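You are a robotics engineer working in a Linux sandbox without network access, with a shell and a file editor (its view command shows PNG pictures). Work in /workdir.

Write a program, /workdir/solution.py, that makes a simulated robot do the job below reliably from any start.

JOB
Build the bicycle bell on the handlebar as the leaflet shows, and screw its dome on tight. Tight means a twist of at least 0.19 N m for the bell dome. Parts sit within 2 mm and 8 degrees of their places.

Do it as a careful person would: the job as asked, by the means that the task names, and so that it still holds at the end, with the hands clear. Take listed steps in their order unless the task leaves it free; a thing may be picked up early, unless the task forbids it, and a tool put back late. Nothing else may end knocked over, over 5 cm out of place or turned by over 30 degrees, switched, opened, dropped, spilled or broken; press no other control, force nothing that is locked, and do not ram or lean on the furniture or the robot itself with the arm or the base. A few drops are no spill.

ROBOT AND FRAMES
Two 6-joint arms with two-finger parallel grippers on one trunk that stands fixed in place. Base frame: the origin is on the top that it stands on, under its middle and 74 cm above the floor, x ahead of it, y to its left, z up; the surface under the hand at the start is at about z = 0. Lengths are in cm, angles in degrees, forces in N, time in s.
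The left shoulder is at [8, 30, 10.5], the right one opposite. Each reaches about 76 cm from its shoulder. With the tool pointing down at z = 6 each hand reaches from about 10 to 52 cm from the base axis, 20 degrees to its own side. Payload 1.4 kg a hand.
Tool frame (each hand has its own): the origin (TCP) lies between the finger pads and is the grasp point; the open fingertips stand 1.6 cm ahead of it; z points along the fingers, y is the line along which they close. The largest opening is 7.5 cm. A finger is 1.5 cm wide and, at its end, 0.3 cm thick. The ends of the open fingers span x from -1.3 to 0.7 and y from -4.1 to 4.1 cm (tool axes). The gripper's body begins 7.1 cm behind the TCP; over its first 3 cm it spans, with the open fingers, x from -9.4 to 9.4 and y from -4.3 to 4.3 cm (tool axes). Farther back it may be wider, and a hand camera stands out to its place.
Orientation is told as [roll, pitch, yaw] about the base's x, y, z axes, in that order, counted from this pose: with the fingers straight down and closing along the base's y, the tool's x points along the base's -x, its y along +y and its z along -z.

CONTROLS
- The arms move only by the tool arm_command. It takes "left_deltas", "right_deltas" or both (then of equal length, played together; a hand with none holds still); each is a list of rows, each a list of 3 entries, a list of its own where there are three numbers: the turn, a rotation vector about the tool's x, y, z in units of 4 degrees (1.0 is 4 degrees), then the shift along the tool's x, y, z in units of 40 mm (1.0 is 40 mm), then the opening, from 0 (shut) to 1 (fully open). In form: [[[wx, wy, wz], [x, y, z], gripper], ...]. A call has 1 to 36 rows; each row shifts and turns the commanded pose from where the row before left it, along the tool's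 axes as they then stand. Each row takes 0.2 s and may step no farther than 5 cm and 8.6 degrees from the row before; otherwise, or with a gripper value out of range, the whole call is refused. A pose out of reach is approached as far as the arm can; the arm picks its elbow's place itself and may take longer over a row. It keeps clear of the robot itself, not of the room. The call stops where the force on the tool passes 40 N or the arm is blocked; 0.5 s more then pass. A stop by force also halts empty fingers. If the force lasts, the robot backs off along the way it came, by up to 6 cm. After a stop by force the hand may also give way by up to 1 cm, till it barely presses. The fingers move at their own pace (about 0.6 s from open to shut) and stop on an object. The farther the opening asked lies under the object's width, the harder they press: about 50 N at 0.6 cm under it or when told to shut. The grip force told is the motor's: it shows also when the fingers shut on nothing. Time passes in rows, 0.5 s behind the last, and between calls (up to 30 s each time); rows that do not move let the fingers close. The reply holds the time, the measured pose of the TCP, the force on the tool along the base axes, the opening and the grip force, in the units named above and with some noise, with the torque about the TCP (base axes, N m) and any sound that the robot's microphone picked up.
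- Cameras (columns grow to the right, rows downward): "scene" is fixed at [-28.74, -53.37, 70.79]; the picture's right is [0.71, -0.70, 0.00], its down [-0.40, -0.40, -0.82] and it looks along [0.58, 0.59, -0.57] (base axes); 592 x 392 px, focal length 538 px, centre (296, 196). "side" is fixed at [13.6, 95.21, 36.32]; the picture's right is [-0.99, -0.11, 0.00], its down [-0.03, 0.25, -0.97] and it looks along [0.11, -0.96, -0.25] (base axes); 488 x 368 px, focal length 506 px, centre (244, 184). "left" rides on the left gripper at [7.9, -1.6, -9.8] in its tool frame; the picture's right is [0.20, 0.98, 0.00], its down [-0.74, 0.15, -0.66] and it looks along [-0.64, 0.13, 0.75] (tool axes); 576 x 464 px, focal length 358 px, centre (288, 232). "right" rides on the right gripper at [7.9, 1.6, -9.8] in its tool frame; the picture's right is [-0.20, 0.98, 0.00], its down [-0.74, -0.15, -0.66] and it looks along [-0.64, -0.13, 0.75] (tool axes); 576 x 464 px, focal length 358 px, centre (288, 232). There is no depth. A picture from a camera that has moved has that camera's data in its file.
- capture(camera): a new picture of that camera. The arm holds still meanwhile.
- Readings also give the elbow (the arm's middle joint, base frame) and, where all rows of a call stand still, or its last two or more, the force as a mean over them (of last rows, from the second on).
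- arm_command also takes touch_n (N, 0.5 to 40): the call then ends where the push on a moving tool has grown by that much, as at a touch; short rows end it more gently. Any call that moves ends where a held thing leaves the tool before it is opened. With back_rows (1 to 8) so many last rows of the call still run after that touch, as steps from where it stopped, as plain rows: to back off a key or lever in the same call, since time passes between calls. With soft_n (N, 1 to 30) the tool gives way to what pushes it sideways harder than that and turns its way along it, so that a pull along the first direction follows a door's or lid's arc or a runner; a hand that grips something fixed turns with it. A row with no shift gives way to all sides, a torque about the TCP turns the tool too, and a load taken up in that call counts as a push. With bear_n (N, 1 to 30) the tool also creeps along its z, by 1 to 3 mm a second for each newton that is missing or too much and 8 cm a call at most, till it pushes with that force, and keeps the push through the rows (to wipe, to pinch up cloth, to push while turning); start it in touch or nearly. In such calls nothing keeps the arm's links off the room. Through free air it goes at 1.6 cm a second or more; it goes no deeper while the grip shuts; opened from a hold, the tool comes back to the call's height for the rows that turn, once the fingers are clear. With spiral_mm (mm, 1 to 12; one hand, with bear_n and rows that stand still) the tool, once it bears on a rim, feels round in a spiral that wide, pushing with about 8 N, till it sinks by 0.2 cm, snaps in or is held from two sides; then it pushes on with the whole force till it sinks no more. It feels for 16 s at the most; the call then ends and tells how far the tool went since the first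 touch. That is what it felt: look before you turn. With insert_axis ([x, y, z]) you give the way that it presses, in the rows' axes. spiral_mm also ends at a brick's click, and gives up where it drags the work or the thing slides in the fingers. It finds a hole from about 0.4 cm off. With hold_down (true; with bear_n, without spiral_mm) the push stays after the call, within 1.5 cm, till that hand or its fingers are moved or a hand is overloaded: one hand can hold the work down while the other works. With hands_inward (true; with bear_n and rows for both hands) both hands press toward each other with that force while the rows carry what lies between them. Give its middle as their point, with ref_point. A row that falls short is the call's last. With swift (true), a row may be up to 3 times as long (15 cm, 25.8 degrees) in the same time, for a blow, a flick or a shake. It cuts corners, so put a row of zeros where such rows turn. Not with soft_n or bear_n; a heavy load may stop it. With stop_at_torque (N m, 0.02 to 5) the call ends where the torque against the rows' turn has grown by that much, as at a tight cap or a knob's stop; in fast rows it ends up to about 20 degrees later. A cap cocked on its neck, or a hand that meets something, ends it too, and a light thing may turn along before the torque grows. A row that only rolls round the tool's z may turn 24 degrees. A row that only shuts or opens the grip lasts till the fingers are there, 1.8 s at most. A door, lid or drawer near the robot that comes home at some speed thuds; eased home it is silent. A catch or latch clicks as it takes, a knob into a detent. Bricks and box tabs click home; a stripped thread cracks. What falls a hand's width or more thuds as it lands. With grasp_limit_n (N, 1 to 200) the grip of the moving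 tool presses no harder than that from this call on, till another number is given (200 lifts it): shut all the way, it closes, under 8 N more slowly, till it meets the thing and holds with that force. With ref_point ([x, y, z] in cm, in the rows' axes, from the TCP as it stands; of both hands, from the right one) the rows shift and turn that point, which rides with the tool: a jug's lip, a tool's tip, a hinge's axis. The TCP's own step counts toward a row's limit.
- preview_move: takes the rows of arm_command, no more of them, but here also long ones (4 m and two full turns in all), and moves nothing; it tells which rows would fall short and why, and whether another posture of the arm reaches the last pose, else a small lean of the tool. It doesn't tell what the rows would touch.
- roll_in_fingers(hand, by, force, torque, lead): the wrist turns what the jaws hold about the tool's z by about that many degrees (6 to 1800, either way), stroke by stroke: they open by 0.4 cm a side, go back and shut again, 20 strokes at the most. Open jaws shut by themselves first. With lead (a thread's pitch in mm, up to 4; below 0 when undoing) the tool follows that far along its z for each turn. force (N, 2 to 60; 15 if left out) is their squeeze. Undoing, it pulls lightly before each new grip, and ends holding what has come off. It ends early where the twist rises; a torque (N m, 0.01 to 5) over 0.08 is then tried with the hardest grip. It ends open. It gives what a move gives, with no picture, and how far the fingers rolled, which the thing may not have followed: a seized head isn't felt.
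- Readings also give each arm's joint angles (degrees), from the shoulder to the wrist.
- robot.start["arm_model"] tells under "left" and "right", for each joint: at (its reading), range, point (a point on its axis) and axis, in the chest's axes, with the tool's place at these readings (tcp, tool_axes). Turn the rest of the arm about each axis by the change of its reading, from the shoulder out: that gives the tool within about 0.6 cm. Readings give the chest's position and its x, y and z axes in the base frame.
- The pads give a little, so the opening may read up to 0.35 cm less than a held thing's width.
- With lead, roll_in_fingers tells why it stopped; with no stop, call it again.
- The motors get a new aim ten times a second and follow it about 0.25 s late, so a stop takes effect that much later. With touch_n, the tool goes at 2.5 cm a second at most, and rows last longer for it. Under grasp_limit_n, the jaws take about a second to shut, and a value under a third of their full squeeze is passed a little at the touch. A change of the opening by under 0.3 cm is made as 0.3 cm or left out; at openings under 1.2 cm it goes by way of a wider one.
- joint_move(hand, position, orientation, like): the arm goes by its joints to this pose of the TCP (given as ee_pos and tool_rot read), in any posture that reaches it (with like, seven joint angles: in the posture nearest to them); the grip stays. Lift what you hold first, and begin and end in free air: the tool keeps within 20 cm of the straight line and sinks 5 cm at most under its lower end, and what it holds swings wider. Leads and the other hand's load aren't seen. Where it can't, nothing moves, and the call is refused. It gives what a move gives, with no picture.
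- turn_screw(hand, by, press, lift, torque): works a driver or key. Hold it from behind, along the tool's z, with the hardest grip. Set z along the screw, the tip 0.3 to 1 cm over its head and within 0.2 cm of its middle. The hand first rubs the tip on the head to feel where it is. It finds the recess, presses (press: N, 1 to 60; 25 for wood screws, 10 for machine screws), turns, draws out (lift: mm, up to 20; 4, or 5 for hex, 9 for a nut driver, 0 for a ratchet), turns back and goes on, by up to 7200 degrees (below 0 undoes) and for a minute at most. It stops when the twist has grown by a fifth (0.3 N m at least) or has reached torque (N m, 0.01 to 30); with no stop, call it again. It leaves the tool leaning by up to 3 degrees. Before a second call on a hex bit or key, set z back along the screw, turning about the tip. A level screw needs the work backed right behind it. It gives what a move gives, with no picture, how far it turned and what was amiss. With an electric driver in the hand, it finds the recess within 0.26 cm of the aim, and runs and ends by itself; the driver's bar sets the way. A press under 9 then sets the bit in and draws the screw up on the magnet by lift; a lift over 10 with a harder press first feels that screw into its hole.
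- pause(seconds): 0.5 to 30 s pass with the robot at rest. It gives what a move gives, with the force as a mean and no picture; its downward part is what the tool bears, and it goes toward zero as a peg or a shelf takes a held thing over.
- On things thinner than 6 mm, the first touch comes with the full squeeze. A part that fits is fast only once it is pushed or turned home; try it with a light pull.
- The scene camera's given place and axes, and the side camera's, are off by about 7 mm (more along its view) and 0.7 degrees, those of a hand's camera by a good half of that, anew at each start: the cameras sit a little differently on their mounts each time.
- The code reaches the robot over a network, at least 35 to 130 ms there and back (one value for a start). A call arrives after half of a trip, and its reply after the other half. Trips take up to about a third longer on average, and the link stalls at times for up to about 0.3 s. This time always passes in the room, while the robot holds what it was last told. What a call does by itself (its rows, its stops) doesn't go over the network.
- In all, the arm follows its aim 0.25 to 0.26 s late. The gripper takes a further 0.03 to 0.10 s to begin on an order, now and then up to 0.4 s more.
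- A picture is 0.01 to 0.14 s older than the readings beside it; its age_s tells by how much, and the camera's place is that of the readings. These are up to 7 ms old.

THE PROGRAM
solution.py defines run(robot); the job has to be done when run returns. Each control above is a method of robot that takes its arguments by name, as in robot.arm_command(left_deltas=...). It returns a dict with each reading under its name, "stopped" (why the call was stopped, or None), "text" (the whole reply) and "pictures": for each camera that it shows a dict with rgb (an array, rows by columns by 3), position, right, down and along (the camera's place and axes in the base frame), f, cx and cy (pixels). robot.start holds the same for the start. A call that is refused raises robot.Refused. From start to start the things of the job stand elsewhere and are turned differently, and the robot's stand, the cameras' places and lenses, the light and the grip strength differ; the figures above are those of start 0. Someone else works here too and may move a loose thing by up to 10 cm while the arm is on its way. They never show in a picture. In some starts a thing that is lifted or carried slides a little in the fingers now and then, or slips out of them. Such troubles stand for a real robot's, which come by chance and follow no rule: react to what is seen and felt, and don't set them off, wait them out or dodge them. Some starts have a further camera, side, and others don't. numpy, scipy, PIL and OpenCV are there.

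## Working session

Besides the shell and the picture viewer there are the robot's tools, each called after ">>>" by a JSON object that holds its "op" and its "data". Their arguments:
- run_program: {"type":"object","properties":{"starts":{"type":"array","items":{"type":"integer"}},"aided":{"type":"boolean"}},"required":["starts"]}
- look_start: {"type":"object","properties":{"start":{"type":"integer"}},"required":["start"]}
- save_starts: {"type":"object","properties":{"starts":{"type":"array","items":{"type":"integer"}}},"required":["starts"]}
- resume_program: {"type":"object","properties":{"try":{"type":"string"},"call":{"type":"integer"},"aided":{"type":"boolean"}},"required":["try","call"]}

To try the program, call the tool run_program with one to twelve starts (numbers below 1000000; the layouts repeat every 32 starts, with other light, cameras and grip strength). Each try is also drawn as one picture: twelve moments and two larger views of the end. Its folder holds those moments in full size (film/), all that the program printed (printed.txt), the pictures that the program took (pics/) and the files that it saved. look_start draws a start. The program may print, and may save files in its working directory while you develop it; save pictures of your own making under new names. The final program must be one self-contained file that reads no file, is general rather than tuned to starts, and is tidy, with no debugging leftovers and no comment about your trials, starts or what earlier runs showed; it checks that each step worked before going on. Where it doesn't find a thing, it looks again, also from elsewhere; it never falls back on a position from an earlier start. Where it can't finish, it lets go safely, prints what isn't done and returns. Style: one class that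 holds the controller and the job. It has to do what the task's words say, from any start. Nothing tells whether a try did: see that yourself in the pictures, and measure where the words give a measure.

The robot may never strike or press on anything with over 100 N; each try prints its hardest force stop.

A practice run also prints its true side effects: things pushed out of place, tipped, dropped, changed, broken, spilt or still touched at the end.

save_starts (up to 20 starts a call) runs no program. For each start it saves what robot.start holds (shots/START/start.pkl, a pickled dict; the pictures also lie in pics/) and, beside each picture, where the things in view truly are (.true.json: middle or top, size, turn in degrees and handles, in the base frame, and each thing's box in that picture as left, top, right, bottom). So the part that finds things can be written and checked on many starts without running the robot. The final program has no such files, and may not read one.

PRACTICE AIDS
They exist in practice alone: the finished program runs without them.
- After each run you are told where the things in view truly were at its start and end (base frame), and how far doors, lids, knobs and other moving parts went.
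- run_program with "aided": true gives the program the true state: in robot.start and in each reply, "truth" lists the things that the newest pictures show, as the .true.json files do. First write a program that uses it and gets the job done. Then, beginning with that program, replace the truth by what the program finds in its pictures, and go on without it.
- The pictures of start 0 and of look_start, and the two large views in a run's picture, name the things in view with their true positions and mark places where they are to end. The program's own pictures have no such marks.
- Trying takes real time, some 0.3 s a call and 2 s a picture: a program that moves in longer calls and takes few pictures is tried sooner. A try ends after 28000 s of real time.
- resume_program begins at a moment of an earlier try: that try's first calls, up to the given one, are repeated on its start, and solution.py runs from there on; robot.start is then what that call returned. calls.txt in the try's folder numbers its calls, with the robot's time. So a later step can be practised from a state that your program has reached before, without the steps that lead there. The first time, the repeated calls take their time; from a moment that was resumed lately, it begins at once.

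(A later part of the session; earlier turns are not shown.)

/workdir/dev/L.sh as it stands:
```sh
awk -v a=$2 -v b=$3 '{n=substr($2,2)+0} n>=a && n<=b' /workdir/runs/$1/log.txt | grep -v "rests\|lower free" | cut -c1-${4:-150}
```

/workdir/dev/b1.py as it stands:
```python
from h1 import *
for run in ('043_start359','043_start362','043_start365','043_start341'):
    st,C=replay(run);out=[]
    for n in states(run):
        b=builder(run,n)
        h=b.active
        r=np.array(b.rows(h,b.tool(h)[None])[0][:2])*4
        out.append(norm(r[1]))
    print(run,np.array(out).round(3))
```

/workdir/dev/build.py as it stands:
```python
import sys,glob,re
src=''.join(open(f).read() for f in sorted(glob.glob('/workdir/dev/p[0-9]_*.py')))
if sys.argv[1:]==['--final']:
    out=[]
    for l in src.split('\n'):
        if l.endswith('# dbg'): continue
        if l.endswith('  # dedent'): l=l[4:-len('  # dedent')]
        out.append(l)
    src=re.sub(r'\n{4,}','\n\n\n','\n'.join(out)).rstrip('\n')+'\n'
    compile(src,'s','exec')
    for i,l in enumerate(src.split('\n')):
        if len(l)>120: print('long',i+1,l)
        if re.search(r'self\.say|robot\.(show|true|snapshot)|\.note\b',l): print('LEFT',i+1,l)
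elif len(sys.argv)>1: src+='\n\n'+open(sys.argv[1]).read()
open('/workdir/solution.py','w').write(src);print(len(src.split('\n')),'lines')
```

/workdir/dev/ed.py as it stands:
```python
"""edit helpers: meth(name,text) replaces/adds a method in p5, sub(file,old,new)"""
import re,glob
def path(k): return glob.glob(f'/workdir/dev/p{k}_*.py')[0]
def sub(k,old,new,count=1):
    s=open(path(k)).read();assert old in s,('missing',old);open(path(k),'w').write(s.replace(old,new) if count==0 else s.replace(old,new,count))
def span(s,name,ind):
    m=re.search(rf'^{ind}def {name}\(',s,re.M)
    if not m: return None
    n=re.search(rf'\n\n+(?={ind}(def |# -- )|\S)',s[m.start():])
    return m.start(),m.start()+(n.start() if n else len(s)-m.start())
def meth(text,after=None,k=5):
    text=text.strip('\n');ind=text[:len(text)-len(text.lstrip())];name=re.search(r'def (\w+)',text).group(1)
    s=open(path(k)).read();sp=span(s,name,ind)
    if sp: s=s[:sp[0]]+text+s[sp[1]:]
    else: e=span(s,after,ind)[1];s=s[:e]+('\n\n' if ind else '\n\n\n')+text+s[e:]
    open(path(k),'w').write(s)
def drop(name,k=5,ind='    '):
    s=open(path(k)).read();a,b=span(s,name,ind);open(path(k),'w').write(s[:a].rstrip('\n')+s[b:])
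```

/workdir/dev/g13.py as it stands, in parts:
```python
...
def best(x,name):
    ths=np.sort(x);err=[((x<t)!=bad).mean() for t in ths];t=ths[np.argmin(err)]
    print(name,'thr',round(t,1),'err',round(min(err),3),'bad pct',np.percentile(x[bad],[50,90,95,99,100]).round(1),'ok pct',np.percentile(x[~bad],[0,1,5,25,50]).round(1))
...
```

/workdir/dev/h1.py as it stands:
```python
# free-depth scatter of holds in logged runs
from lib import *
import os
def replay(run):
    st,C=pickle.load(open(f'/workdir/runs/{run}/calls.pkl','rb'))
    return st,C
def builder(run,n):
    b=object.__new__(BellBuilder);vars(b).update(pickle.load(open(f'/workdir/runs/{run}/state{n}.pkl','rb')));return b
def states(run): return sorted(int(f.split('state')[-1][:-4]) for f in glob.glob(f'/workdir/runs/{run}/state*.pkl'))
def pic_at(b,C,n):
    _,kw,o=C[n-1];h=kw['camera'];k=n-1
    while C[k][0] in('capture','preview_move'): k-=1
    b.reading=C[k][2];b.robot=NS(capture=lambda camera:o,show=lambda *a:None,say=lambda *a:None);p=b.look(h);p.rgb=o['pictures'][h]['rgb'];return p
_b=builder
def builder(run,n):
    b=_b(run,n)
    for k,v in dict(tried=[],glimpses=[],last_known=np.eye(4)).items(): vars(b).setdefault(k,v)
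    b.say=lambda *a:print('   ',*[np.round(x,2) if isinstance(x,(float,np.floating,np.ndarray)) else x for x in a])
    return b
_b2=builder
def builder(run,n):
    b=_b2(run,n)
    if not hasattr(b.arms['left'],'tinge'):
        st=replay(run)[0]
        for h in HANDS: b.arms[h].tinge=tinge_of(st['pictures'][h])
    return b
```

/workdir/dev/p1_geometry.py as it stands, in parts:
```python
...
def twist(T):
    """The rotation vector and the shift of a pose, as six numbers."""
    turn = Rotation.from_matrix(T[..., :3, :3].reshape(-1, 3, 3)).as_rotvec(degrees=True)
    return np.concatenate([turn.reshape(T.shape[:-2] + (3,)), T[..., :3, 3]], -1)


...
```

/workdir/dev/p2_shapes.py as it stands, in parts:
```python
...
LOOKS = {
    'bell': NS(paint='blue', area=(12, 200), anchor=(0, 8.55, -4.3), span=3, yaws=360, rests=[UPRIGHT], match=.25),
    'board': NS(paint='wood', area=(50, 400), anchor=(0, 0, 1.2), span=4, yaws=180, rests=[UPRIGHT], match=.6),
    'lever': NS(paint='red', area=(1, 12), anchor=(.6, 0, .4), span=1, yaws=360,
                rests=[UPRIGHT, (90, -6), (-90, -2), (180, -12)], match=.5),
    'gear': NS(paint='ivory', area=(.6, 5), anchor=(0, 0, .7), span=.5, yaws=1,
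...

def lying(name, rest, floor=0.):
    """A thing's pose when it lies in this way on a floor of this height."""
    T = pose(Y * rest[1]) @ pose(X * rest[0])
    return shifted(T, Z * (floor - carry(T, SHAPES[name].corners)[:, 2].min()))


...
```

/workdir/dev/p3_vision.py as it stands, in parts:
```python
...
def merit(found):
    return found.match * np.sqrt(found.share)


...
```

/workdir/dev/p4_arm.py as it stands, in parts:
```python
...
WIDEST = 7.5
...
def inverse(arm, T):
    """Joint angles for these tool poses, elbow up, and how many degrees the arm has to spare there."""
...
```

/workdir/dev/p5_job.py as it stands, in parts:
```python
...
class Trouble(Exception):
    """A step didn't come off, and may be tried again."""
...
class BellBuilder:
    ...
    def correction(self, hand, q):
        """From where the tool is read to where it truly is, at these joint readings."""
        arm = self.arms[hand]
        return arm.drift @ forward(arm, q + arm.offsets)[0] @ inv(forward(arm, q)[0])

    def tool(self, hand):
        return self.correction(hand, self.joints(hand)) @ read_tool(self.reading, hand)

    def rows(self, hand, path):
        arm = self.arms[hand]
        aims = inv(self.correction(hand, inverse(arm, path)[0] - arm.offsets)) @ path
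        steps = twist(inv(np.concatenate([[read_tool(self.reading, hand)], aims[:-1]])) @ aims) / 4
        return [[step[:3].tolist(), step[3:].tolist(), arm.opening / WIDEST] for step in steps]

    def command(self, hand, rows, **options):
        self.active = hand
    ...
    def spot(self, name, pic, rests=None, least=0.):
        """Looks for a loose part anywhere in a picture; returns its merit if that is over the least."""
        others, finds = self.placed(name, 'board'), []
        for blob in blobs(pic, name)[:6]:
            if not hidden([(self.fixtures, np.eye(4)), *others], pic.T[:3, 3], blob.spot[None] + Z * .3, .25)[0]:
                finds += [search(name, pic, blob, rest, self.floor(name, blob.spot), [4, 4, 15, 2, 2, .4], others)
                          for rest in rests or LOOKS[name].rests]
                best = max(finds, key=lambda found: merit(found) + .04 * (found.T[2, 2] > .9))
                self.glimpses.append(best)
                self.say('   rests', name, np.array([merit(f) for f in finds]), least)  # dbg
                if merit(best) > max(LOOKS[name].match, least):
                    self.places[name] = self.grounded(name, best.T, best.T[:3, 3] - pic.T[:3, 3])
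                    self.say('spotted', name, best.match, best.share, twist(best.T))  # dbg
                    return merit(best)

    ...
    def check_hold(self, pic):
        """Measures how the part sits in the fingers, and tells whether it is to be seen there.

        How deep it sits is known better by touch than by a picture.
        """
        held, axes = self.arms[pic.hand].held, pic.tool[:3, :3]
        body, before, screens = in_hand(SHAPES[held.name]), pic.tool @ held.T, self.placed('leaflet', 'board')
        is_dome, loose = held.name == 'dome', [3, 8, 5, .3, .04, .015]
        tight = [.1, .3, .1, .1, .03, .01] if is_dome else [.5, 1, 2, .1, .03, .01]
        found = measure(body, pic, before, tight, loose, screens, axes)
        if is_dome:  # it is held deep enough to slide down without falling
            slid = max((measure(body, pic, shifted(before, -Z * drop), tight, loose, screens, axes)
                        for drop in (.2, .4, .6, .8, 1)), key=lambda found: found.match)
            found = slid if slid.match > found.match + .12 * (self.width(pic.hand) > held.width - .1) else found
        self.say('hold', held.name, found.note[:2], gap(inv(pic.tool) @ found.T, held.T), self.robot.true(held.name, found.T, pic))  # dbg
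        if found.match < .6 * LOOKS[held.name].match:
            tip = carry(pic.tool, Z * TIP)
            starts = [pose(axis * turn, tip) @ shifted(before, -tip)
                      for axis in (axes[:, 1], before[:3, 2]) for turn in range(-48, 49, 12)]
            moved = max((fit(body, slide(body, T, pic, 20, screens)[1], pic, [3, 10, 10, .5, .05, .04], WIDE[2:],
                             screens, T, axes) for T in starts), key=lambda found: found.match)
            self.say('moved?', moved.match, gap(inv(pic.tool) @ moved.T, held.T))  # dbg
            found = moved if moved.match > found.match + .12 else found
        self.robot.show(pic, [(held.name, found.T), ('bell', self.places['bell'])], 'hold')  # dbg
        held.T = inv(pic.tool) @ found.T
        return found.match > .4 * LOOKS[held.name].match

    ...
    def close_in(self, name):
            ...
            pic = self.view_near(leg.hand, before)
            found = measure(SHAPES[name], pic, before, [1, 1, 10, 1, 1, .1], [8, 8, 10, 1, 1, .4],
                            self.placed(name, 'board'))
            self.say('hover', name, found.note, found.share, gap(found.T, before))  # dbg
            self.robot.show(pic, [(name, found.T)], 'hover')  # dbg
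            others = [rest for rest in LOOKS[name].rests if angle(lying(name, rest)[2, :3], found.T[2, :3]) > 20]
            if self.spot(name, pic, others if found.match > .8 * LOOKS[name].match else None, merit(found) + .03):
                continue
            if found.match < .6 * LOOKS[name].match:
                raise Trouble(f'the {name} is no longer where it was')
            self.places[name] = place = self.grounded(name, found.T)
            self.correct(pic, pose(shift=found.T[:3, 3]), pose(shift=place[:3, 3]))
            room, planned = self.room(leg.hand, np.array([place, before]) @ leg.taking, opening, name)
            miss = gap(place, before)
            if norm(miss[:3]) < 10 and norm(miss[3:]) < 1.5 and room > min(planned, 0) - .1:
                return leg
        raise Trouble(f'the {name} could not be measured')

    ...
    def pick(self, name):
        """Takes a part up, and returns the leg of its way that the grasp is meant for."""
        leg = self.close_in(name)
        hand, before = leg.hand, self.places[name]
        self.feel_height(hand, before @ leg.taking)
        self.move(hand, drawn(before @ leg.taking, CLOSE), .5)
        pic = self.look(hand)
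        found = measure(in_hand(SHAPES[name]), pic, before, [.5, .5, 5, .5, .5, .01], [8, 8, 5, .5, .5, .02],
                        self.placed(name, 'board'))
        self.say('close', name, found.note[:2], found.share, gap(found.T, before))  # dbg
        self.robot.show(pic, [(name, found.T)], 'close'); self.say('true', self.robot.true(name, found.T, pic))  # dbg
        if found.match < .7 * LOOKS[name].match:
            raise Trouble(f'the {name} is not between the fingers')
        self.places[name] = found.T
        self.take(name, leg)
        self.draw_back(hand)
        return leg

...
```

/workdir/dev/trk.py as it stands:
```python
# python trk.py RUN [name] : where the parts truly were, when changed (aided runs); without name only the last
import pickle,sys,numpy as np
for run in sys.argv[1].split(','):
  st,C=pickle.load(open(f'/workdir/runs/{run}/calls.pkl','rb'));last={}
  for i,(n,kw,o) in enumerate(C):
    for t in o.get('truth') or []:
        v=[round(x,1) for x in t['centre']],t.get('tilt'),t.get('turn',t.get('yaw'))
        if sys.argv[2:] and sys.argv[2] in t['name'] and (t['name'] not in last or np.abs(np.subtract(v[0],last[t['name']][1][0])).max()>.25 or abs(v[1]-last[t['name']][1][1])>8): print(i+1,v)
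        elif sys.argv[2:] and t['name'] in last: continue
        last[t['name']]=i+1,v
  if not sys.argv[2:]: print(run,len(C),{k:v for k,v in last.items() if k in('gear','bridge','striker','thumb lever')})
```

```bash
cd /workdir/dev; cat > ed50.py <<'E'
from ed import *
meth('''
    def rows(self, hand, path):
        arm, way = self.arms[hand], np.r_[[self.tool(hand)], path]
        aims = inv(self.correction(hand, inverse(arm, way)[0] - arm.offsets)) @ way
        steps = twist(inv(aims[:-1]) @ aims[1:]) / 4
        return [[step[:3].tolist(), step[3:].tolist(), arm.opening / WIDEST] for step in steps]
''')
sub(2,'''def lying(name, rest, floor=0.):''','''def due_match(name, T):
    """How well a part's edges have to match in this pose; upside down, the striker is as grey as the table."""
    return LOOKS[name].match * (.75 if name == 'striker' and T[2, 2] < -.5 else 1)


def lying(name, rest, floor=0.):''')
sub(5,"if merit(best) > max(LOOKS[name].match, least):","if merit(best) > max(due_match(name, best.T), least):")
sub(5,"if found.match < .6 * LOOKS[name].match:\n                raise Trouble(f'the {name} is no longer","if found.match < .6 * due_match(name, before):\n                raise Trouble(f'the {name} is no longer")
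sub(5,"if found.match < .7 * LOOKS[name].match:\n            raise Trouble(f'the {name} is not between","if found.match < .7 * due_match(name, before):\n            raise Trouble(f'the {name} is not between")
sub(5,"if found.match < .6 * LOOKS[held.name].match:\n            tip","if found.match < .6 * due_match(held.name, before):\n            tip")
sub(5,"return found.match > .4 * LOOKS[held.name].match","return found.match > .4 * due_match(held.name, before)")
E
python ed50.py; python build.py; ./py b1.py | cut -c1-100; sh L.sh 043_start393 200 480 170 | grep -E "==|TROUBLE|plan|drag|meeting|no touch|glimpse|spotted|hover"; cat e_drop.py
```

```text
1971 lines
043_start359 [0. 0. 0. 0. 0. 0. 0. 0. 0. 0. 0. 0. 0. 0. 0. 0. 0. 0. 0. 0. 0. 0. 0. 0. 0. 0. 0. 0. 0.
043_start362 [0. 0. 0. 0. 0. 0. 0. 0. 0. 0. 0. 0. 0. 0. 0. 0. 0. 0. 0. 0. 0. 0.]
043_start365 [0. 0. 0. 0. 0. 0. 0. 0. 0. 0. 0. 0. 0. 0. 0. 0. 0. 0. 0. 0. 0. 0.]
043_start341 [0. 0. 0. 0. 0. 0. 0. 0. 0. 0. 0. 0. 0. 0. 0. 0. 0. 0. 0. 0. 0. 0. 0. 0. 0. 0. 0.]
 307.4 #205 == check gear
 307.4 #206 == check lever
 307.4 #207 == advance bridge
 307.4 #207 plan bridge right stop 1 total 1.15 efforts 0.24 0.91 pick [ -0.     0.   172.55  13.92  11.77   3.7 ] put [ -0.     0.   134.48  30.19  -9.83   9.8 ] w 3.52
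 322.2 #210 hover bridge [ 0.88  0.9   0.97  2.59 -0.32 -0.    0.    0.02] 1.0 [ 0.2   0.62 -0.18 -0.06 -0.1   0.06]
 363.2 #253 == check bridge
 363.2 #254 == check lever
 363.2 #255 == advance striker
 363.2 #255 no plan 3539.64 16.29
 376.3 #257 spotted striker 0.45 1.0 [ -3.71  -0.28 -88.14  13.71  24.92   0.15]
 376.3 #257 plan striker right stop 39 total 13.88 efforts 11.03 1.37 pick [ 31.93 -30.92  87.73  13.72  22.78   2.24] put [ 10.47 -39.07  28.76  41.   -41.15   2.23] w 1
 376.3 #257 drag striker 4.44 5.52 left 5.4 [6.06 3.5  0.  ] [-9.94 37.12 28.88 15.36 26.08  1.63]
 402.3 #262 spotted striker 0.71 1.0 [ -5.95  -4.27 -87.1   14.09  24.59   0.38]
 411.9 #268 dragging 0.0 [-0.09  0.07  0.23  0.08  0.08 -0.23]
 422.2 #273 spotted striker 0.5 0.86 [  38.22  -66.98 -101.57   12.86   23.8     0.3 ]
 422.2 #273 no plan 653.48 648.13
 422.2 #273 drag striker 40.03 60.0 right 4.1 [-6.06 -3.5   0.  ] [  49.19   13.18 -142.86    9.78   23.09    1.65]
 467.2 #304 spotted striker 0.51 1.0 [ 48.09 -85.95 -95.36  13.76  24.95   0.51]
 483.6 #324 no plan 468.41 463.29
 483.6 #324 drag striker 4.44 60.0 left 4.62 [6.76 1.81 0.  ] [-4.97 37.78 14.44 14.71 26.13  1.62]
 514.9 #330 spotted striker 0.49 1.0 [  45.3   -78.22 -102.78   13.8    25.01    1.12]
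 526.8 #335 dragging 0.48 [-0.5  -0.02 -0.42 -0.14  0.11 -0.29]
 537.6 #340 spotted striker 0.55 1.0 [  16.1   -90.08 -132.71   17.86   24.7     0.44]
 537.6 #340 plan striker left stop 0 total 9.81 efforts 4.46 4.46 pick [ 12.    19.92 -67.38  17.66  25.31   2.06] put [ 12.    19.92 -67.38  17.66  25.31   2.06] w 4.29
 537.6 #340 drag striker 1.38 2.23 left 3.82 [6.76 1.81 0.  ] [-2.49 18.89 14.86 17.91 25.81  1.79]
 574.1 #350 dragging 1.39 [-0.08  0.2  -0.37 -0.    0.17 -0.03]
 585.5 #355 spotted striker 0.53 1.0 [  17.93 -109.15 -119.28   24.61   26.05    0.39]
 585.5 #355 plan striker left stop 0 total 5.53 efforts 0.19 0.19 pick [  1.21   6.29 -68.75  24.26  27.15   2.02] put [  1.21   6.29 -68.75  24.26  27.15   2.02] w 4.29
 596.2 #357 hover striker [ 0.16  0.17 -5.63  3.04 -1.82  0.03 -0.22 -0.31] 1.0 [-0.19  0.   -3.41  0.4   0.65 -0.04]
 596.2 #357 spotted striker 0.51 1.0 [  13.86 -110.37 -121.25   25.36   27.01    0.65]
 596.2 #357 TROUBLE the striker could not be measured
 604.4 #361 spotted striker 0.63 1.0 [  22.93 -113.02 -116.7    24.74   26.14    0.46]
 604.4 #361 == check bridge
 611.2 #365 == check lever
 611.2 #366 == advance striker
 611.2 #366 plan striker left stop 0 total 5.41 efforts 0.29 0.29 pick [  7.22  10.18 -67.13  24.75  25.97   1.91] put [  7.22  10.18 -67.13  24.75  25.97   1.91] w 0.78
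 629.1 #369 hover striker [  0.21   0.29 -10.79  -2.28  -0.09   0.08  -0.05   0.2 ] 1.0 [-11.12  -2.68  -3.93   0.36   0.55   0.19]
 629.1 #369 plan striker left stop 0 total 6.07 efforts 0.73 0.73 pick [ -0.66   1.03 -71.43  24.7   27.8    2.01] put [ -0.66   1.03 -71.43  24.7   27.8    2.01] w 4.29
 641.8 #371 hover striker [ 0.32  0.37  8.38  1.13  0.69 -0.04  0.1  -0.1 ] 1.0 [0.09 0.24 0.55 0.43 0.25 0.02]
 641.8 #371 spotted striker 0.51 1.0 [  20.77 -113.09 -119.86   25.4    27.06    0.64]
 641.8 #371 plan striker left stop 0 total 5.48 efforts 0.35 0.35 pick [  8.76  11.   -69.63  25.48  26.8    1.88] put [  8.76  11.   -69.63  25.48  26.8    1.88] w 0.78
 654.2 #373 hover striker [ 0.44  0.45  0.4  -1.39  0.41 -0.01  0.03  0.12] 1.0 [ 0.97 -0.   -0.5  -0.09  0.02  0.13]
 676.0 #395 meeting 2.22 0.29 [27.64  5.87  8.31] (array([-0.2, -0.7, -0.7]), array([-0.5, -0.5,  0.7])) (array([ 0.5,  0.7, -0.5]), array([-0.1, -0.5, -0.9])) 4.29
 721.4 #420 == advance striker
 721.4 #420 plan striker right stop 1 total 0.51 efforts 0.19 0.32 pick [ 6.28 -6.29 89.77 13.   -7.04  2.33] put [  0.12  -8.     1.66  31.11 -10.32  10.04] w 4.29
 723.5 #422 hover striker [ 0.73  0.74 -0.12  0.54  0.4  -0.02 -0.04  0.05] 1.0 [-0.23  0.11 -1.2   0.07  0.06  0.14]
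def run(robot):
    import os
    num=int(os.getcwd().split('start')[-1]);robot = __import__('logged').Logged(robot, globals())
    b=BellBuilder(robot);over0=b.come_over;dice=np.random.default_rng(num)
    todo=set(dice.choice(list(PARTS),2,replace=False))
    def come_over(hand,seat):
        held=b.arms[hand].held
        if not 110<=num<200 or held.name not in todo: return over0(hand,seat)
        todo.remove(held.name);bell=b.places['bell']
        for _ in range(200):
            off=shifted(seat,np.r_[dice.uniform(-4,4,2),POST_TOP+dice.uniform(.5,3)-seat[2,3]])
            if b.room(hand,bell@off@inv(held.T),held.width+.6)>.1 and inverse(b.arms[hand],bell@off@inv(held.T))[1]>2: break
        b.go(hand,bell@off@inv(held.T));b.grip(hand,held.width+.8);b.stay(hand,3)
        b.say('TEST DROP',held.name,off[:3,3]);raise Trouble('test drop')
    b.come_over=come_over
    try: b.build()
    finally:
        del b.come_over;robot.save()
```

```bash
cd /workdir/dev; python build.py e_drop.py; rm -f /workdir/runs/043_start3{41,49,55,61,62,65,66,68,75}/state*.pkl
```

```text
1991 lines
```

>>> {"op": "run_program", "data": {"starts": [111,112,114,115,116,117,119,120,121,122,124,125], "aided": true}}

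```text
start 111: the program ran to its end; ended at 833 s after 556 calls; force stops 0; side effects: none; picture: runs/044_start111/film.png
truly, at the start (base frame, cm): thumb lever middle [33.7, 3.8, 0.7], turned 56.0 degrees; gear middle [32.7, 16.2, 2.0], turned -85.0 degrees; bridge middle [27.5, 8.2, 2.2], turned -85.0 degrees; striker middle [18.8, -18.9, 0.7], turned -41.0 degrees; bell dome middle [18.5, -8.8, 1.3], turned -76.0 degrees; bell parts board middle [30.0, 12.0, 1.1], turned -85.0 degrees; bell leaflet middle [54.3, 6.4, 13.3], turned -100.0 degrees; blue plug middle [20.2, 65.0, 0.8], turned 0.0 degrees
truly, at the end (base frame, cm): thumb lever middle [28.1, -16.7, 7.9], turned -90.0 degrees; gear middle [30.5, -14.7, 7.6], turned 13.0 degrees; bridge middle [29.5, -15.5, 8.3], turned -137.0 degrees; bell dome middle [30.5, -16.0, 9.1], turned 97.0 degrees; bell parts board middle [30.0, 11.9, 1.1], turned -85.0 degrees; blue plug middle [20.2, 65.0, 0.8], turned 0.0 degrees; bell leaflet middle [54.3, 6.4, 13.3], turned -100.0 degrees
 182.2 #94 TROUBLE test drop
 381.5 #240 TROUBLE test drop

start 112: the program ran to its end; ended at 1096 s after 695 calls; force stops 0; side effects: none; picture: runs/044_start112/film.png
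truly, at the start (base frame, cm): thumb lever middle [22.1, 0.7, 1.3], turned -109.0 degrees; gear middle [24.2, 13.6, 2.0], turned -110.0 degrees; bridge middle [16.1, 8.6, 2.2], turned -110.0 degrees; striker middle [35.2, 17.2, 0.7], turned 144.0 degrees; bell dome middle [25.5, -21.4, 1.3], turned 97.0 degrees; bell leaflet middle [53.3, 10.2, 13.3], turned -93.0 degrees; bell parts board middle [20.0, 10.9, 1.1], turned -110.0 degrees; blue plug middle [20.2, 65.0, 0.8], turned 0.0 degrees
truly, at the end (base frame, cm): thumb lever middle [28.1, -16.8, 7.9], turned -88.0 degrees; gear middle [30.5, -14.7, 7.6], turned -166.0 degrees; bridge middle [29.5, -15.5, 8.3], turned 43.0 degrees; striker middle [30.5, -16.0, 8.4], turned 91.0 degrees; bell dome middle [30.5, -16.0, 9.1], turned 67.0 degrees; bell parts board middle [20.0, 10.8, 1.1], turned -110.0 degrees; bell leaflet middle [53.3, 10.2, 13.3], turned -93.0 degrees
 207.7 #110 TROUBLE test drop
 716.0 #489 TROUBLE test drop
 758.9 #510 TROUBLE the dome is no longer where it was

start 114: the program ran to its end; ended at 1204 s after 784 calls; force stops 0; side effects: none; picture: runs/044_start114/film.png
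truly, at the start (base frame, cm): thumb lever middle [39.6, 28.0, 0.7], turned -179.0 degrees; gear middle [31.3, 23.8, 2.0], turned -91.0 degrees; bridge middle [25.4, 16.4, 2.2], turned -91.0 degrees; striker middle [37.4, 3.0, 0.7], turned 74.0 degrees; bell dome middle [44.2, -24.4, 1.3], turned 9.0 degrees; bell parts board middle [28.2, 19.9, 1.1], turned -91.0 degrees; bell leaflet middle [59.2, 6.2, 13.3], turned -81.0 degrees
truly, at the end (base frame, cm): thumb lever middle [28.1, -6.7, 7.9], turned -91.0 degrees; gear middle [30.5, -4.7, 7.6], turned 87.0 degrees; bridge middle [29.6, -5.6, 8.3], turned 43.0 degrees; striker middle [30.5, -6.0, 8.4], turned -90.0 degrees; bell dome middle [30.5, -6.0, 9.1], turned 62.0 degrees; bell parts board middle [28.2, 19.9, 1.1], turned -91.0 degrees; blue plug middle [20.2, 75.0, 0.8], turned 0.0 degrees
 174.3 #92 TROUBLE test drop
   [239 arm_command] STOP stopped in row 6 (left hand): the held thing left the tool; the commanded pose is now the measured one []
 336.1 #239 TROUBLE the bridge has slipped out of the fingers
   [340 arm_command] STOP stopped in row 10 (right hand): the held thing left the tool; the commanded pose is now the measured one []
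 521.0 #340 TROUBLE the bridge has slipped out of the fingers
 620.8 #430 TROUBLE test drop
   [477 arm_command] STOP stopped in row 22 (left hand): the held thing left the tool; the commanded pose is now the measured one []
 709.4 #477 TROUBLE the striker has slipped out of the fingers
   [510 arm_command] STOP stopped in row 22 (left hand): the held thing left the tool; the commanded pose is now the measured one []
 783.1 #510 TROUBLE the striker has slipped out of the fingers

start 115: the program ran to its end; ended at 1121 s after 701 calls; force stops 0; side effects: none; picture: runs/044_start115/film.png
truly, at the start (base frame, cm): thumb lever middle [24.1, 9.4, 0.7], turned 164.0 degrees; gear middle [51.9, 28.7, 2.0], turned -137.0 degrees; bridge middle [42.5, 27.8, 2.2], turned -137.0 degrees; striker middle [51.4, 38.9, 0.7], turned -47.0 degrees; bell dome middle [9.4, 12.5, 1.3], turned -99.0 degrees; bell parts board middle [47.0, 28.2, 1.1], turned -137.0 degrees; bell leaflet middle [70.1, 6.3, 13.3], turned -141.0 degrees
truly, at the end (base frame, cm): thumb lever middle [29.2, 10.7, 7.9], turned -132.0 degrees; striker middle [31.5, 9.6, 8.4], turned -132.0 degrees; bell dome middle [31.5, 9.5, 9.1], turned 13.0 degrees; bell parts board middle [47.0, 28.2, 1.1], turned -137.0 degrees
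 255.9 #183 TROUBLE test drop
 592.6 #393 TROUBLE test drop

start 116: the program ran to its end; ended at 365 s after 129 calls; force stops 0; side effects: none; picture: runs/044_start116/film.png
truly, at the start (base frame, cm): thumb lever middle [36.3, 1.2, 0.7], turned 76.0 degrees; gear middle [27.9, 19.7, 2.0], turned -117.0 degrees; bridge middle [19.3, 15.6, 2.2], turned -117.0 degrees; striker middle [25.6, -0.1, 0.6], turned -121.0 degrees; bell dome middle [37.9, -35.1, 1.3], turned -120.0 degrees; bell leaflet middle [54.0, 25.8, 13.3], turned -96.0 degrees; bell parts board middle [23.4, 17.5, 1.1], turned -117.0 degrees
truly, at the end (base frame, cm): thumb lever middle [5.5, -1.0, 2.3], turned -70.0 degrees; gear middle [27.9, 19.7, 2.0], turned -117.0 degrees; bridge middle [19.3, 15.6, 2.2], turned -117.0 degrees; striker middle [25.6, 0.0, 0.6], turned -120.0 degrees; bell dome middle [37.9, -35.1, 1.3], turned -120.0 degrees; bell parts board middle [23.4, 17.5, 1.1], turned -117.0 degrees; bell leaflet middle [54.0, 25.8, 13.3], turned -96.0 degrees; blue plug middle [20.2, 75.0, 0.8], turned 0.0 degrees; white plug middle [11.2, 75.1, 0.6], turned 0.0 degrees
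 117.0 #54 TROUBLE test drop
Stopped: the lever is nowhere to be seen. Still to do: fit the lever, fit the gear, fit the bridge, fit the striker, fit the dome.

start 117: the program ran to its end; ended at 3201 s after 2868 calls; force stops 0; side effects: none; picture: runs/044_start117/film.png
truly, at the start (base frame, cm): thumb lever middle [20.2, 11.8, 0.7], turned 32.0 degrees; gear middle [31.7, 27.5, 2.0], turned -90.0 degrees; bridge middle [25.9, 20.0, 2.2], turned -90.0 degrees; striker middle [18.0, 24.2, 0.7], turned 128.0 degrees; bell dome middle [27.1, -7.4, 1.3], turned 93.0 degrees; bell parts board middle [28.7, 23.5, 1.1], turned -90.0 degrees; bell leaflet middle [49.9, 12.6, 13.3], turned -86.0 degrees
truly, at the end (base frame, cm): thumb lever middle [28.1, -1.8, 7.9], turned -88.0 degrees; gear middle [30.5, 0.4, 7.6], turned 74.0 degrees; bridge middle [29.6, -0.5, 8.3], turned -138.0 degrees; striker middle [30.5, -1.0, 8.4], turned -89.0 degrees; bell dome middle [4.4, -15.1, 1.3], turned -115.0 degrees; bell parts board middle [28.7, 23.5, 1.1], turned -90.0 degrees; bell leaflet middle [49.9, 12.6, 13.3], turned -86.0 degrees
 109.6 #52 TROUBLE test drop
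 654.0 #451 TROUBLE test drop
1327.9 #907 TROUBLE a finger has come down on something by the dome
1435.2 #1007 TROUBLE a finger has come down on something by the dome
1588.6 #1162 TROUBLE a finger has come down on something by the dome
1717.7 #1287 TROUBLE the hand does not get to the dome
1859.4 #1457 TROUBLE the hand does not get to the dome
1952.4 #1536 TROUBLE a finger has come down on something by the dome
2233.3 #1866 TROUBLE the hand does not get to the dome
2357.5 #1988 TROUBLE the hand does not get to the dome
2557.8 #2217 TROUBLE the hand does not get to the dome
2751.2 #2420 TROUBLE the hand does not get to the dome
2980.9 #2682 TROUBLE the hand does not get to the dome
3126.3 #2824 TROUBLE the hand does not get to the dome
Stopped: the parts do not stay in their places. Still to do: fit the dome.

start 119: the program ran to its end; ended at 1055 s after 685 calls; force stops 0; side effects: none; picture: runs/044_start119/film.png
truly, at the start (base frame, cm): thumb lever middle [34.0, -2.7, 1.1], turned 29.0 degrees; gear middle [21.5, 10.3, 2.0], turned -85.0 degrees; bridge middle [16.4, 2.2, 2.2], turned -85.0 degrees; striker middle [38.4, -12.2, 0.7], turned 52.0 degrees; bell dome middle [34.3, -31.5, 1.3], turned 85.0 degrees; bell leaflet middle [54.3, 10.0, 13.3], turned -92.0 degrees; bell parts board middle [18.9, 6.0, 1.1], turned -85.0 degrees
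truly, at the end (base frame, cm): thumb lever middle [28.1, -16.7, 7.9], turned -90.0 degrees; gear middle [30.5, -14.7, 7.6], turned 54.0 degrees; bridge middle [29.6, -15.5, 8.3], turned 43.0 degrees; bell dome middle [30.5, -16.0, 9.1], turned 151.0 degrees; bell parts board middle [18.8, 6.0, 1.1], turned -85.0 degrees; bell leaflet middle [54.3, 10.0, 13.3], turned -92.0 degrees
 238.2 #111 TROUBLE the lever has turned too far in the fingers
 338.9 #196 TROUBLE test drop
 701.7 #482 TROUBLE test drop

start 120: the program ran to its end; ended at 2538 s after 1149 calls; force stops 0; side effects: none; picture: runs/044_start120/film.png
truly, at the start (base frame, cm): thumb lever middle [20.1, -6.0, 0.7], turned -113.0 degrees; gear middle [18.4, 15.0, 2.0], turned -100.0 degrees; bridge middle [11.4, 8.7, 2.2], turned -100.0 degrees; striker middle [29.3, -3.1, 0.7], turned -91.0 degrees; bell dome middle [15.8, -15.9, 1.3], turned 31.0 degrees; bell leaflet middle [48.0, 7.8, 13.3], turned -102.0 degrees; bell parts board middle [14.8, 11.6, 1.1], turned -100.0 degrees
truly, at the end (base frame, cm): thumb lever middle [23.1, -6.8, 7.9], turned -89.0 degrees; gear middle [25.5, -4.6, 7.6], turned -49.0 degrees; bridge middle [24.5, -5.5, 8.3], turned -138.0 degrees; striker middle [25.5, -6.0, 8.4], turned -91.0 degrees; bell dome middle [27.9, -7.6, 1.3], turned 58.0 degrees; bell parts board middle [14.8, 11.6, 1.1], turned -100.0 degrees; bell leaflet middle [48.1, 7.8, 13.3], turned -102.0 degrees
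 173.2 #106 TROUBLE test drop
 501.6 #313 TROUBLE the striker is not between the fingers
 581.8 #339 TROUBLE the striker is not between the fingers
 627.8 #353 TROUBLE the striker lies out of reach
 747.3 #397 TROUBLE the fingers missed the striker
 846.1 #430 TROUBLE the striker lies out of reach
1141.7 #591 TROUBLE test drop
1321.3 #670 TROUBLE the dome lies out of reach
1508.3 #743 TROUBLE the dome lies out of reach
1614.8 #785 TROUBLE the dome lies out of reach
1781.7 #867 TROUBLE the dome lies out of reach
1943.0 #928 TROUBLE the dome is no longer where it was
2103.1 #977 TROUBLE the dome lies out of reach
2175.2 #1014 TROUBLE the dome lies out of reach
2444.2 #1116 TROUBLE the dome lies out of reach
Stopped: the parts do not stay in their places. Still to do: fit the dome.

start 121: the program ran to its end; ended at 1237 s after 809 calls; force stops 0; side effects: none; picture: runs/044_start121/film.png
truly, at the start (base frame, cm): thumb lever middle [14.7, 10.1, 0.7], turned 82.0 degrees; bridge middle [22.7, 4.0, 2.2], turned -90.0 degrees; striker middle [34.6, 15.6, 0.7], turned 137.0 degrees; bell dome middle [22.3, -48.6, 1.3], turned -160.0 degrees; bell leaflet middle [48.7, 5.4, 13.3], turned -92.0 degrees; bell parts board middle [25.5, 7.5, 1.1], turned -90.0 degrees
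truly, at the end (base frame, cm): thumb lever middle [23.1, -16.8, 7.9], turned -87.0 degrees; striker middle [25.5, -16.0, 8.4], turned 90.0 degrees; bell dome middle [25.5, -16.0, 9.1], turned -68.0 degrees; bell parts board middle [25.5, 7.4, 1.1], turned -90.0 degrees; white plug middle [6.2, 65.1, 0.6], turned 0.0 degrees; bell leaflet middle [48.7, 5.4, 13.3], turned -92.0 degrees
 160.9 #100 TROUBLE test drop
 188.5 #123 TROUBLE the fingers missed the gear
 267.4 #186 TROUBLE the fingers missed the gear
 695.8 #464 TROUBLE test drop
   [511 arm_command] STOP stopped in row 16 (right hand): the held thing left the tool; the commanded pose is now the measured one []
 775.4 #511 TROUBLE the striker has slipped out of the fingers
 994.2 #677 TROUBLE the dome has turned too far in the fingers

start 122: the program ran to its end; ended at 1475 s after 796 calls; force stops 0; side effects: none; picture: runs/044_start122/film.png
truly, at the start (base frame, cm): thumb lever middle [26.2, 18.3, 0.7], turned -70.0 degrees; gear middle [24.0, 12.1, 2.0], turned -98.0 degrees; bridge middle [17.2, 5.4, 2.2], turned -98.0 degrees; striker middle [20.5, -14.2, 0.7], turned -58.0 degrees; bell dome middle [20.8, -35.1, 1.3], turned -75.0 degrees; bell leaflet middle [51.7, 11.5, 13.3], turned -86.0 degrees; bell parts board middle [20.5, 8.5, 1.1], turned -98.0 degrees
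truly, at the end (base frame, cm): thumb lever middle [28.1, -16.8, 7.9], turned -89.0 degrees; gear middle [30.5, -14.6, 7.6], turned 9.0 degrees; bridge middle [29.6, -15.5, 8.3], turned 42.0 degrees; striker middle [30.5, -16.1, 8.4], turned 90.0 degrees; bell dome middle [60.2, -5.2, 1.6], turned 94.0 degrees; bell parts board middle [20.5, 8.5, 1.1], turned -98.0 degrees; bell leaflet middle [51.7, 11.5, 13.3], turned -86.0 degrees
 352.9 #238 TROUBLE a finger has come down on something by the striker
 392.9 #269 TROUBLE a finger has come down on something by the striker
 480.3 #332 TROUBLE test drop
 643.1 #395 TROUBLE the other hand missed the striker
 885.0 #559 TROUBLE test drop
1090.7 #651 TROUBLE the dome is no longer where it was
Stopped: the dome is nowhere to be seen. Still to do: check the lever, check the gear, check the bridge, check the striker, fit the dome.

start 124: the program ran to its end; ended at 1016 s after 634 calls; force stops 0; side effects: none; picture: runs/044_start124/film.png
truly, at the start (base frame, cm): gear middle [33.3, 24.1, 2.0], turned -117.0 degrees; bridge middle [24.7, 20.1, 2.2], turned -117.0 degrees; striker middle [19.5, 5.0, 0.7], turned 136.0 degrees; bell dome middle [35.9, -29.2, 1.3], turned 24.0 degrees; bell leaflet middle [55.7, 23.8, 13.3], turned -96.0 degrees; bell parts board middle [28.8, 21.9, 1.1], turned -117.0 degrees
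truly, at the end (base frame, cm): striker middle [30.5, -6.0, 8.4], turned 91.0 degrees; bell dome middle [30.5, -6.0, 9.1], turned 145.0 degrees; bell parts board middle [28.8, 21.9, 1.1], turned -117.0 degrees; bell leaflet middle [55.7, 23.8, 13.3], turned -96.0 degrees; white plug middle [11.2, 75.1, 0.6], turned 0.0 degrees
   [202 arm_command] STOP stopped in row 5 (right hand): the held thing left the tool; the commanded pose is now the measured one []
 272.2 #202 TROUBLE the striker has slipped out of the fingers
   [304 arm_command] STOP stopped in row 14 (right hand): the held thing left the tool; the commanded pose is now the measured one []
 470.4 #304 TROUBLE the striker has slipped out of the fingers
 644.6 #428 TROUBLE test drop

start 125: the program ran to its end; ended at 892 s after 570 calls; force stops 0; side effects: none; picture: runs/044_start125/film.png
truly, at the start (base frame, cm): thumb lever middle [26.3, -28.4, 0.7], turned -100.0 degrees; gear middle [32.0, 13.1, 2.0], turned -114.0 degrees; bridge middle [23.6, 8.7, 2.2], turned -114.0 degrees; striker middle [25.7, 19.2, 1.9], turned 107.0 degrees; bell dome middle [24.1, -18.4, 1.3], turned -13.0 degrees; bell parts board middle [27.6, 10.7, 1.1], turned -114.0 degrees; bell leaflet middle [54.5, -0.5, 13.3], turned -83.0 degrees; blue plug middle [20.2, 65.0, 0.8], turned 0.0 degrees
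truly, at the end (base frame, cm): thumb lever middle [28.1, -16.8, 7.9], turned -90.0 degrees; gear middle [30.5, -14.7, 7.6], turned 43.0 degrees; bridge middle [29.5, -15.5, 8.3], turned 42.0 degrees; striker middle [30.4, -16.0, 8.4], turned 90.0 degrees; bell dome middle [30.5, -16.0, 9.1], turned 123.0 degrees; bell parts board middle [27.6, 10.7, 1.1], turned -115.0 degrees; blue plug middle [20.2, 65.0, 0.8], turned 0.0 degrees
 180.1 #119 TROUBLE test drop
 212.2 #130 TROUBLE the fingers missed the gear
 558.9 #387 TROUBLE test drop
```

```bash
cd /workdir/dev; sh L.sh 044_start120 313 1150 170 | grep -E "== [at]|TROUBLE|plan|drag|meeting|no touch|glimpse|spotted|hover|close " | head -90; python trk.py 044_start120 dome | head -20
```

```text
 501.6 #313 close striker [0. 0.] 0.0 [0. 0. 0. 0. 0. 0.]
 501.6 #313 TROUBLE the striker is not between the fingers
 508.7 #317 spotted striker 0.72 1.0 [  0.12  -0.04 -90.99  29.29  -3.33   0.33]
 508.7 #319 == advance striker
 508.7 #319 plan striker right stop 18 total 23.72 efforts 22.22 0.12 pick [-0.   -0.   89.01 29.28 -2.95  2.36] put [  0.     0.   120.    17.47  -0.95   2.36] w 1.16
 521.5 #321 spotted striker 0.65 1.0 [ -0.45   0.65 -91.38  29.23  -3.32   0.17]
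 521.5 #321 plan striker right stop 1 total 35.27 efforts 34.99 0.27 pick [-0.05 -4.   -1.38 29.2  -3.1   2.34] put [-0.01 -4.   -0.26 25.5  -6.04 10.04] w 4.29
 521.5 #321 drag striker inf 17.5 inf inf inf 
 546.3 #324 hover striker [ 0.83  0.84  1.43 -2.26  0.85  0.    0.03  0.06] 0.46 [ 0.1  -0.51  0.75  0.16 -0.01  0.12]
 546.3 #324 plan striker right stop 6 total 30.92 efforts 29.29 0.25 pick [-0.   -0.   64.37 29.42 -1.54  2.49] put [ 0.    0.   95.   13.73 -2.62  2.5 ] w 1.25
 546.3 #324 drag striker inf 14.65 inf inf inf 
 565.4 #326 hover striker [ 0.36  0.37 -2.31  3.59 -2.73 -0.08  0.01 -0.04] 0.08 [-0.04  0.05  1.27  0.05  0.03 -0.  ]
 581.8 #339 close striker [0. 0.] 0.0 [-0.  0.  0.  0.  0.  0.]
 581.8 #339 TROUBLE the striker is not between the fingers
 588.9 #343 spotted striker 0.7 0.6 [  0.98  -0.39 -90.14  29.16  -2.97   0.15]
 597.5 #347 == advance striker
 597.5 #347 no plan 42.58 41.07
 627.8 #353 spotted striker 0.63 0.97 [  0.9   -0.26 -91.48  29.11  -3.24   0.09]
 627.8 #353 no plan 59.82 57.71
 627.8 #353 drag striker inf 60.0 inf inf inf 
 627.8 #353 TROUBLE the striker lies out of reach
 660.0 #359 spotted striker 0.71 1.0 [  0.47  -0.52 -91.38  29.19  -3.18   0.26]
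 660.0 #361 == advance striker
 660.0 #361 no plan 72.44 72.16
 694.6 #369 spotted striker 0.64 0.85 [ 0.08  0.61 89.09 29.37 -3.28  0.  ]
 694.6 #369 plan striker right stop 18 total 37.38 efforts 35.83 0.17 pick [ 7.77 -7.9  88.84 29.4  -1.94  2.48] put [ 10.47  -6.04 119.64  16.82   0.17   2.49] w 1.25
 694.6 #369 drag striker inf 17.91 inf inf inf 
 719.5 #372 hover striker [ 0.69  0.71 -1.32 -0.07 -0.09 -0.03 -0.16  0.2 ] 0.86 [ 0.45 -0.31 -0.65 -0.06  0.14  0.24]
 739.3 #388 close striker [0.57 0.58] 0.95 [ 0.68 -0.09  0.09  0.04  0.06  0.  ]
 747.3 #397 TROUBLE the fingers missed the striker
 775.8 #407 spotted striker 0.45 1.0 [-20.26  18.7   84.95  29.4   -3.86   0.28]
 775.8 #409 == advance striker
 775.8 #409 plan striker left stop 18 total 17.11 efforts 15.62 0.11 pick [-25.05  -1.01  -3.5   29.44  -2.63   2.51] put [ 0.    0.   30.   17.55 -0.97  2.6 ] w 4.29
 846.1 #430 spotted striker 0.83 1.0 [-25.71  12.47  86.66  29.49  -3.69   0.65]
 846.1 #430 no plan 59.21 58.75
 846.1 #430 drag striker inf 60.0 inf inf inf 
 846.1 #430 TROUBLE the striker lies out of reach
 891.9 #442 spotted striker 0.79 0.86 [-22.17  17.96  85.73  29.27  -3.76  -0.02]
 919.0 #464 == advance striker
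 919.0 #464 plan striker left stop 18 total 20.33 efforts 18.84 0.11 pick [-25.75  -2.71  -2.61  29.19  -2.32   2.51] put [ 0.    0.   30.   17.55 -0.97  2.6 ] w 4.29
 963.6 #476 spotted striker 0.46 1.0 [-19.93  19.09  83.43  29.43  -3.88   0.15]
 963.6 #476 plan striker left stop 24 total 13.86 efforts 11.73 0.74 pick [-22.52  13.67  58.9   29.35  -4.15   3.05] put [  0.     0.   -85.    16.75   0.26   2.5 ] w 1.
 963.6 #476 drag striker inf 5.87 inf inf inf 
 986.1 #479 hover striker [ 0.7   0.74 -3.06 -8.64  4.06  0.17 -0.11  0.38] 0.87 [ 0.29 -0.8   0.97  0.04  0.13  0.04]
 986.1 #479 plan striker left stop 18 total 16.66 efforts 15.17 0.11 pick [-24.85  -1.53  -4.23  29.51  -2.67   2.53] put [ 0.    0.   30.   17.55 -0.97  2.6 ] w 4.29
 986.1 #479 drag striker inf 7.58 inf inf inf 
1004.9 #481 hover striker [ 0.76  0.81  0.46 -7.59  4.33  0.21 -0.   -0.03] 0.67 [ 0.29 -1.41  1.5   0.03 -0.01  0.12]
1018.7 #493 close striker [0.59 0.63] 0.2 [-0.02 -0.    3.97 -0.01 -0.08  0.  ]
1041.7 #512 == advance striker
1041.7 #512 plan striker right stop 1 total 0.38 efforts 0.11 0.27 pick [ 1.05 -3.91 29.95 17.4  -1.08  2.34] put [-0.01 -4.   -0.26 25.5  -6.04 10.04] w 4.29
1052.6 #515 hover striker [ 0.83  0.83 -0.15  0.48  0.05 -0.02 -0.01  0.03] 1.0 [-0.43  0.39 -0.74  0.17  0.02  0.11]
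1068.8 #528 close striker [0.64 0.66] 1.0 [-0.62  0.16 -0.52 -0.07 -0.06  0.  ]
1105.5 #568 == advance dome
1105.5 #568 plan dome right stop 1 total 0.37 efforts 0.13 0.24 pick [  0.     0.    -0.97  15.66 -15.87   2.  ] put [  0.     0.   -60.26  25.54  -6.1   10.1 ] w 5.76
1113.7 #570 hover dome [ 0.46  0.46  0.04  2.97 -2.84 -0.02 -0.01 -0.09] 1.0 [-0.56  0.73 -1.38  0.11  0.08 -0.02]
1124.5 #581 close dome [0.66 0.68] 1.0 [-0.07  1.06 -0.37 -0.1  -0.08  0.01]
1141.7 #591 TROUBLE test drop
1285.3 #647 spotted dome 0.36 0.73 [-177.43    0.83   -5.09   27.89   -7.22    2.17]
1306.8 #666 == advance dome
1306.8 #666 no plan 54.6 49.47
1321.3 #670 spotted dome 0.7 0.51 [-178.52    1.16   -1.88   27.91   -7.39    2.45]
1321.3 #670 no plan 57.44 52.32
1321.3 #670 drag dome inf 60.0 inf inf inf 
1321.3 #670 TROUBLE the dome lies out of reach
1430.1 #708 spotted dome 0.46 0.72 [-177.46   -0.08    1.51   27.9    -7.54    2.49]
1430.1 #711 == advance dome
1430.1 #711 no plan 57.07 51.95
1508.3 #743 spotted dome 0.59 0.28 [  2.3  -11.12   0.14  29.7   -7.34  -0.2 ]
1508.3 #743 no plan 103.56 103.32
1508.3 #743 drag dome inf 60.0 inf inf inf 
1508.3 #743 TROUBLE the dome lies out of reach
1522.5 #746 spotted dome 0.56 0.52 [-177.48    4.19    1.16   27.91   -7.62    2.58]
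1522.5 #749 == advance dome
1522.5 #749 no plan 59.55 54.42
1614.8 #785 spotted dome 0.42 0.73 [-177.24   -5.18   -3.6    27.9    -7.06    1.93]
1614.8 #785 no plan 117.8 112.67
1614.8 #785 drag dome inf 60.0 inf inf inf 
1614.8 #785 TROUBLE the dome lies out of reach
1677.6 #806 spotted dome 0.62 0.51 [-178.32    2.93   -3.72   27.96   -7.39    2.24]
1715.3 #838 == advance dome
1715.3 #838 no plan 59.93 54.81
1781.7 #867 spotted dome 0.5 0.58 [ 0.34  2.44 10.73 28.34 -6.14 -0.09]
1781.7 #867 no plan 746.93 745.15
1781.7 #867 drag dome inf 60.0 inf inf inf 
1781.7 #867 TROUBLE the dome lies out of reach
1812.8 #880 spotted dome 0.41 0.61 [ 1.62  5.03  8.97 28.27 -6.54  0.12]
1812.8 #883 == advance dome
1812.8 #883 no plan 47.43 45.64
1928.7 #926 spotted dome 0.49 0.44 [-3.52  5.92  5.05 28.4  -5.93 -0.06]
1928.7 #926 plan dome right stop 2 total 12.72 efforts 10.93 0.45 pick [-3.07 -4.07  5.34 28.26 -6.47  2.15] put [ 3.93 -9.48 44.88 14.38 -4.12  1.79] w 5.76
1 ([15.8, -15.9, 1.3], 0, 31.0)
588 ([15.9, -15.9, 4.4], 0, 31.0)
589 ([26.2, -5.8, 13.1], 1, -163.0)
590 ([27.9, -8.2, 1.5], 165, 138.0)
591 ([27.9, -7.6, 1.3], 180, 58.0)
```

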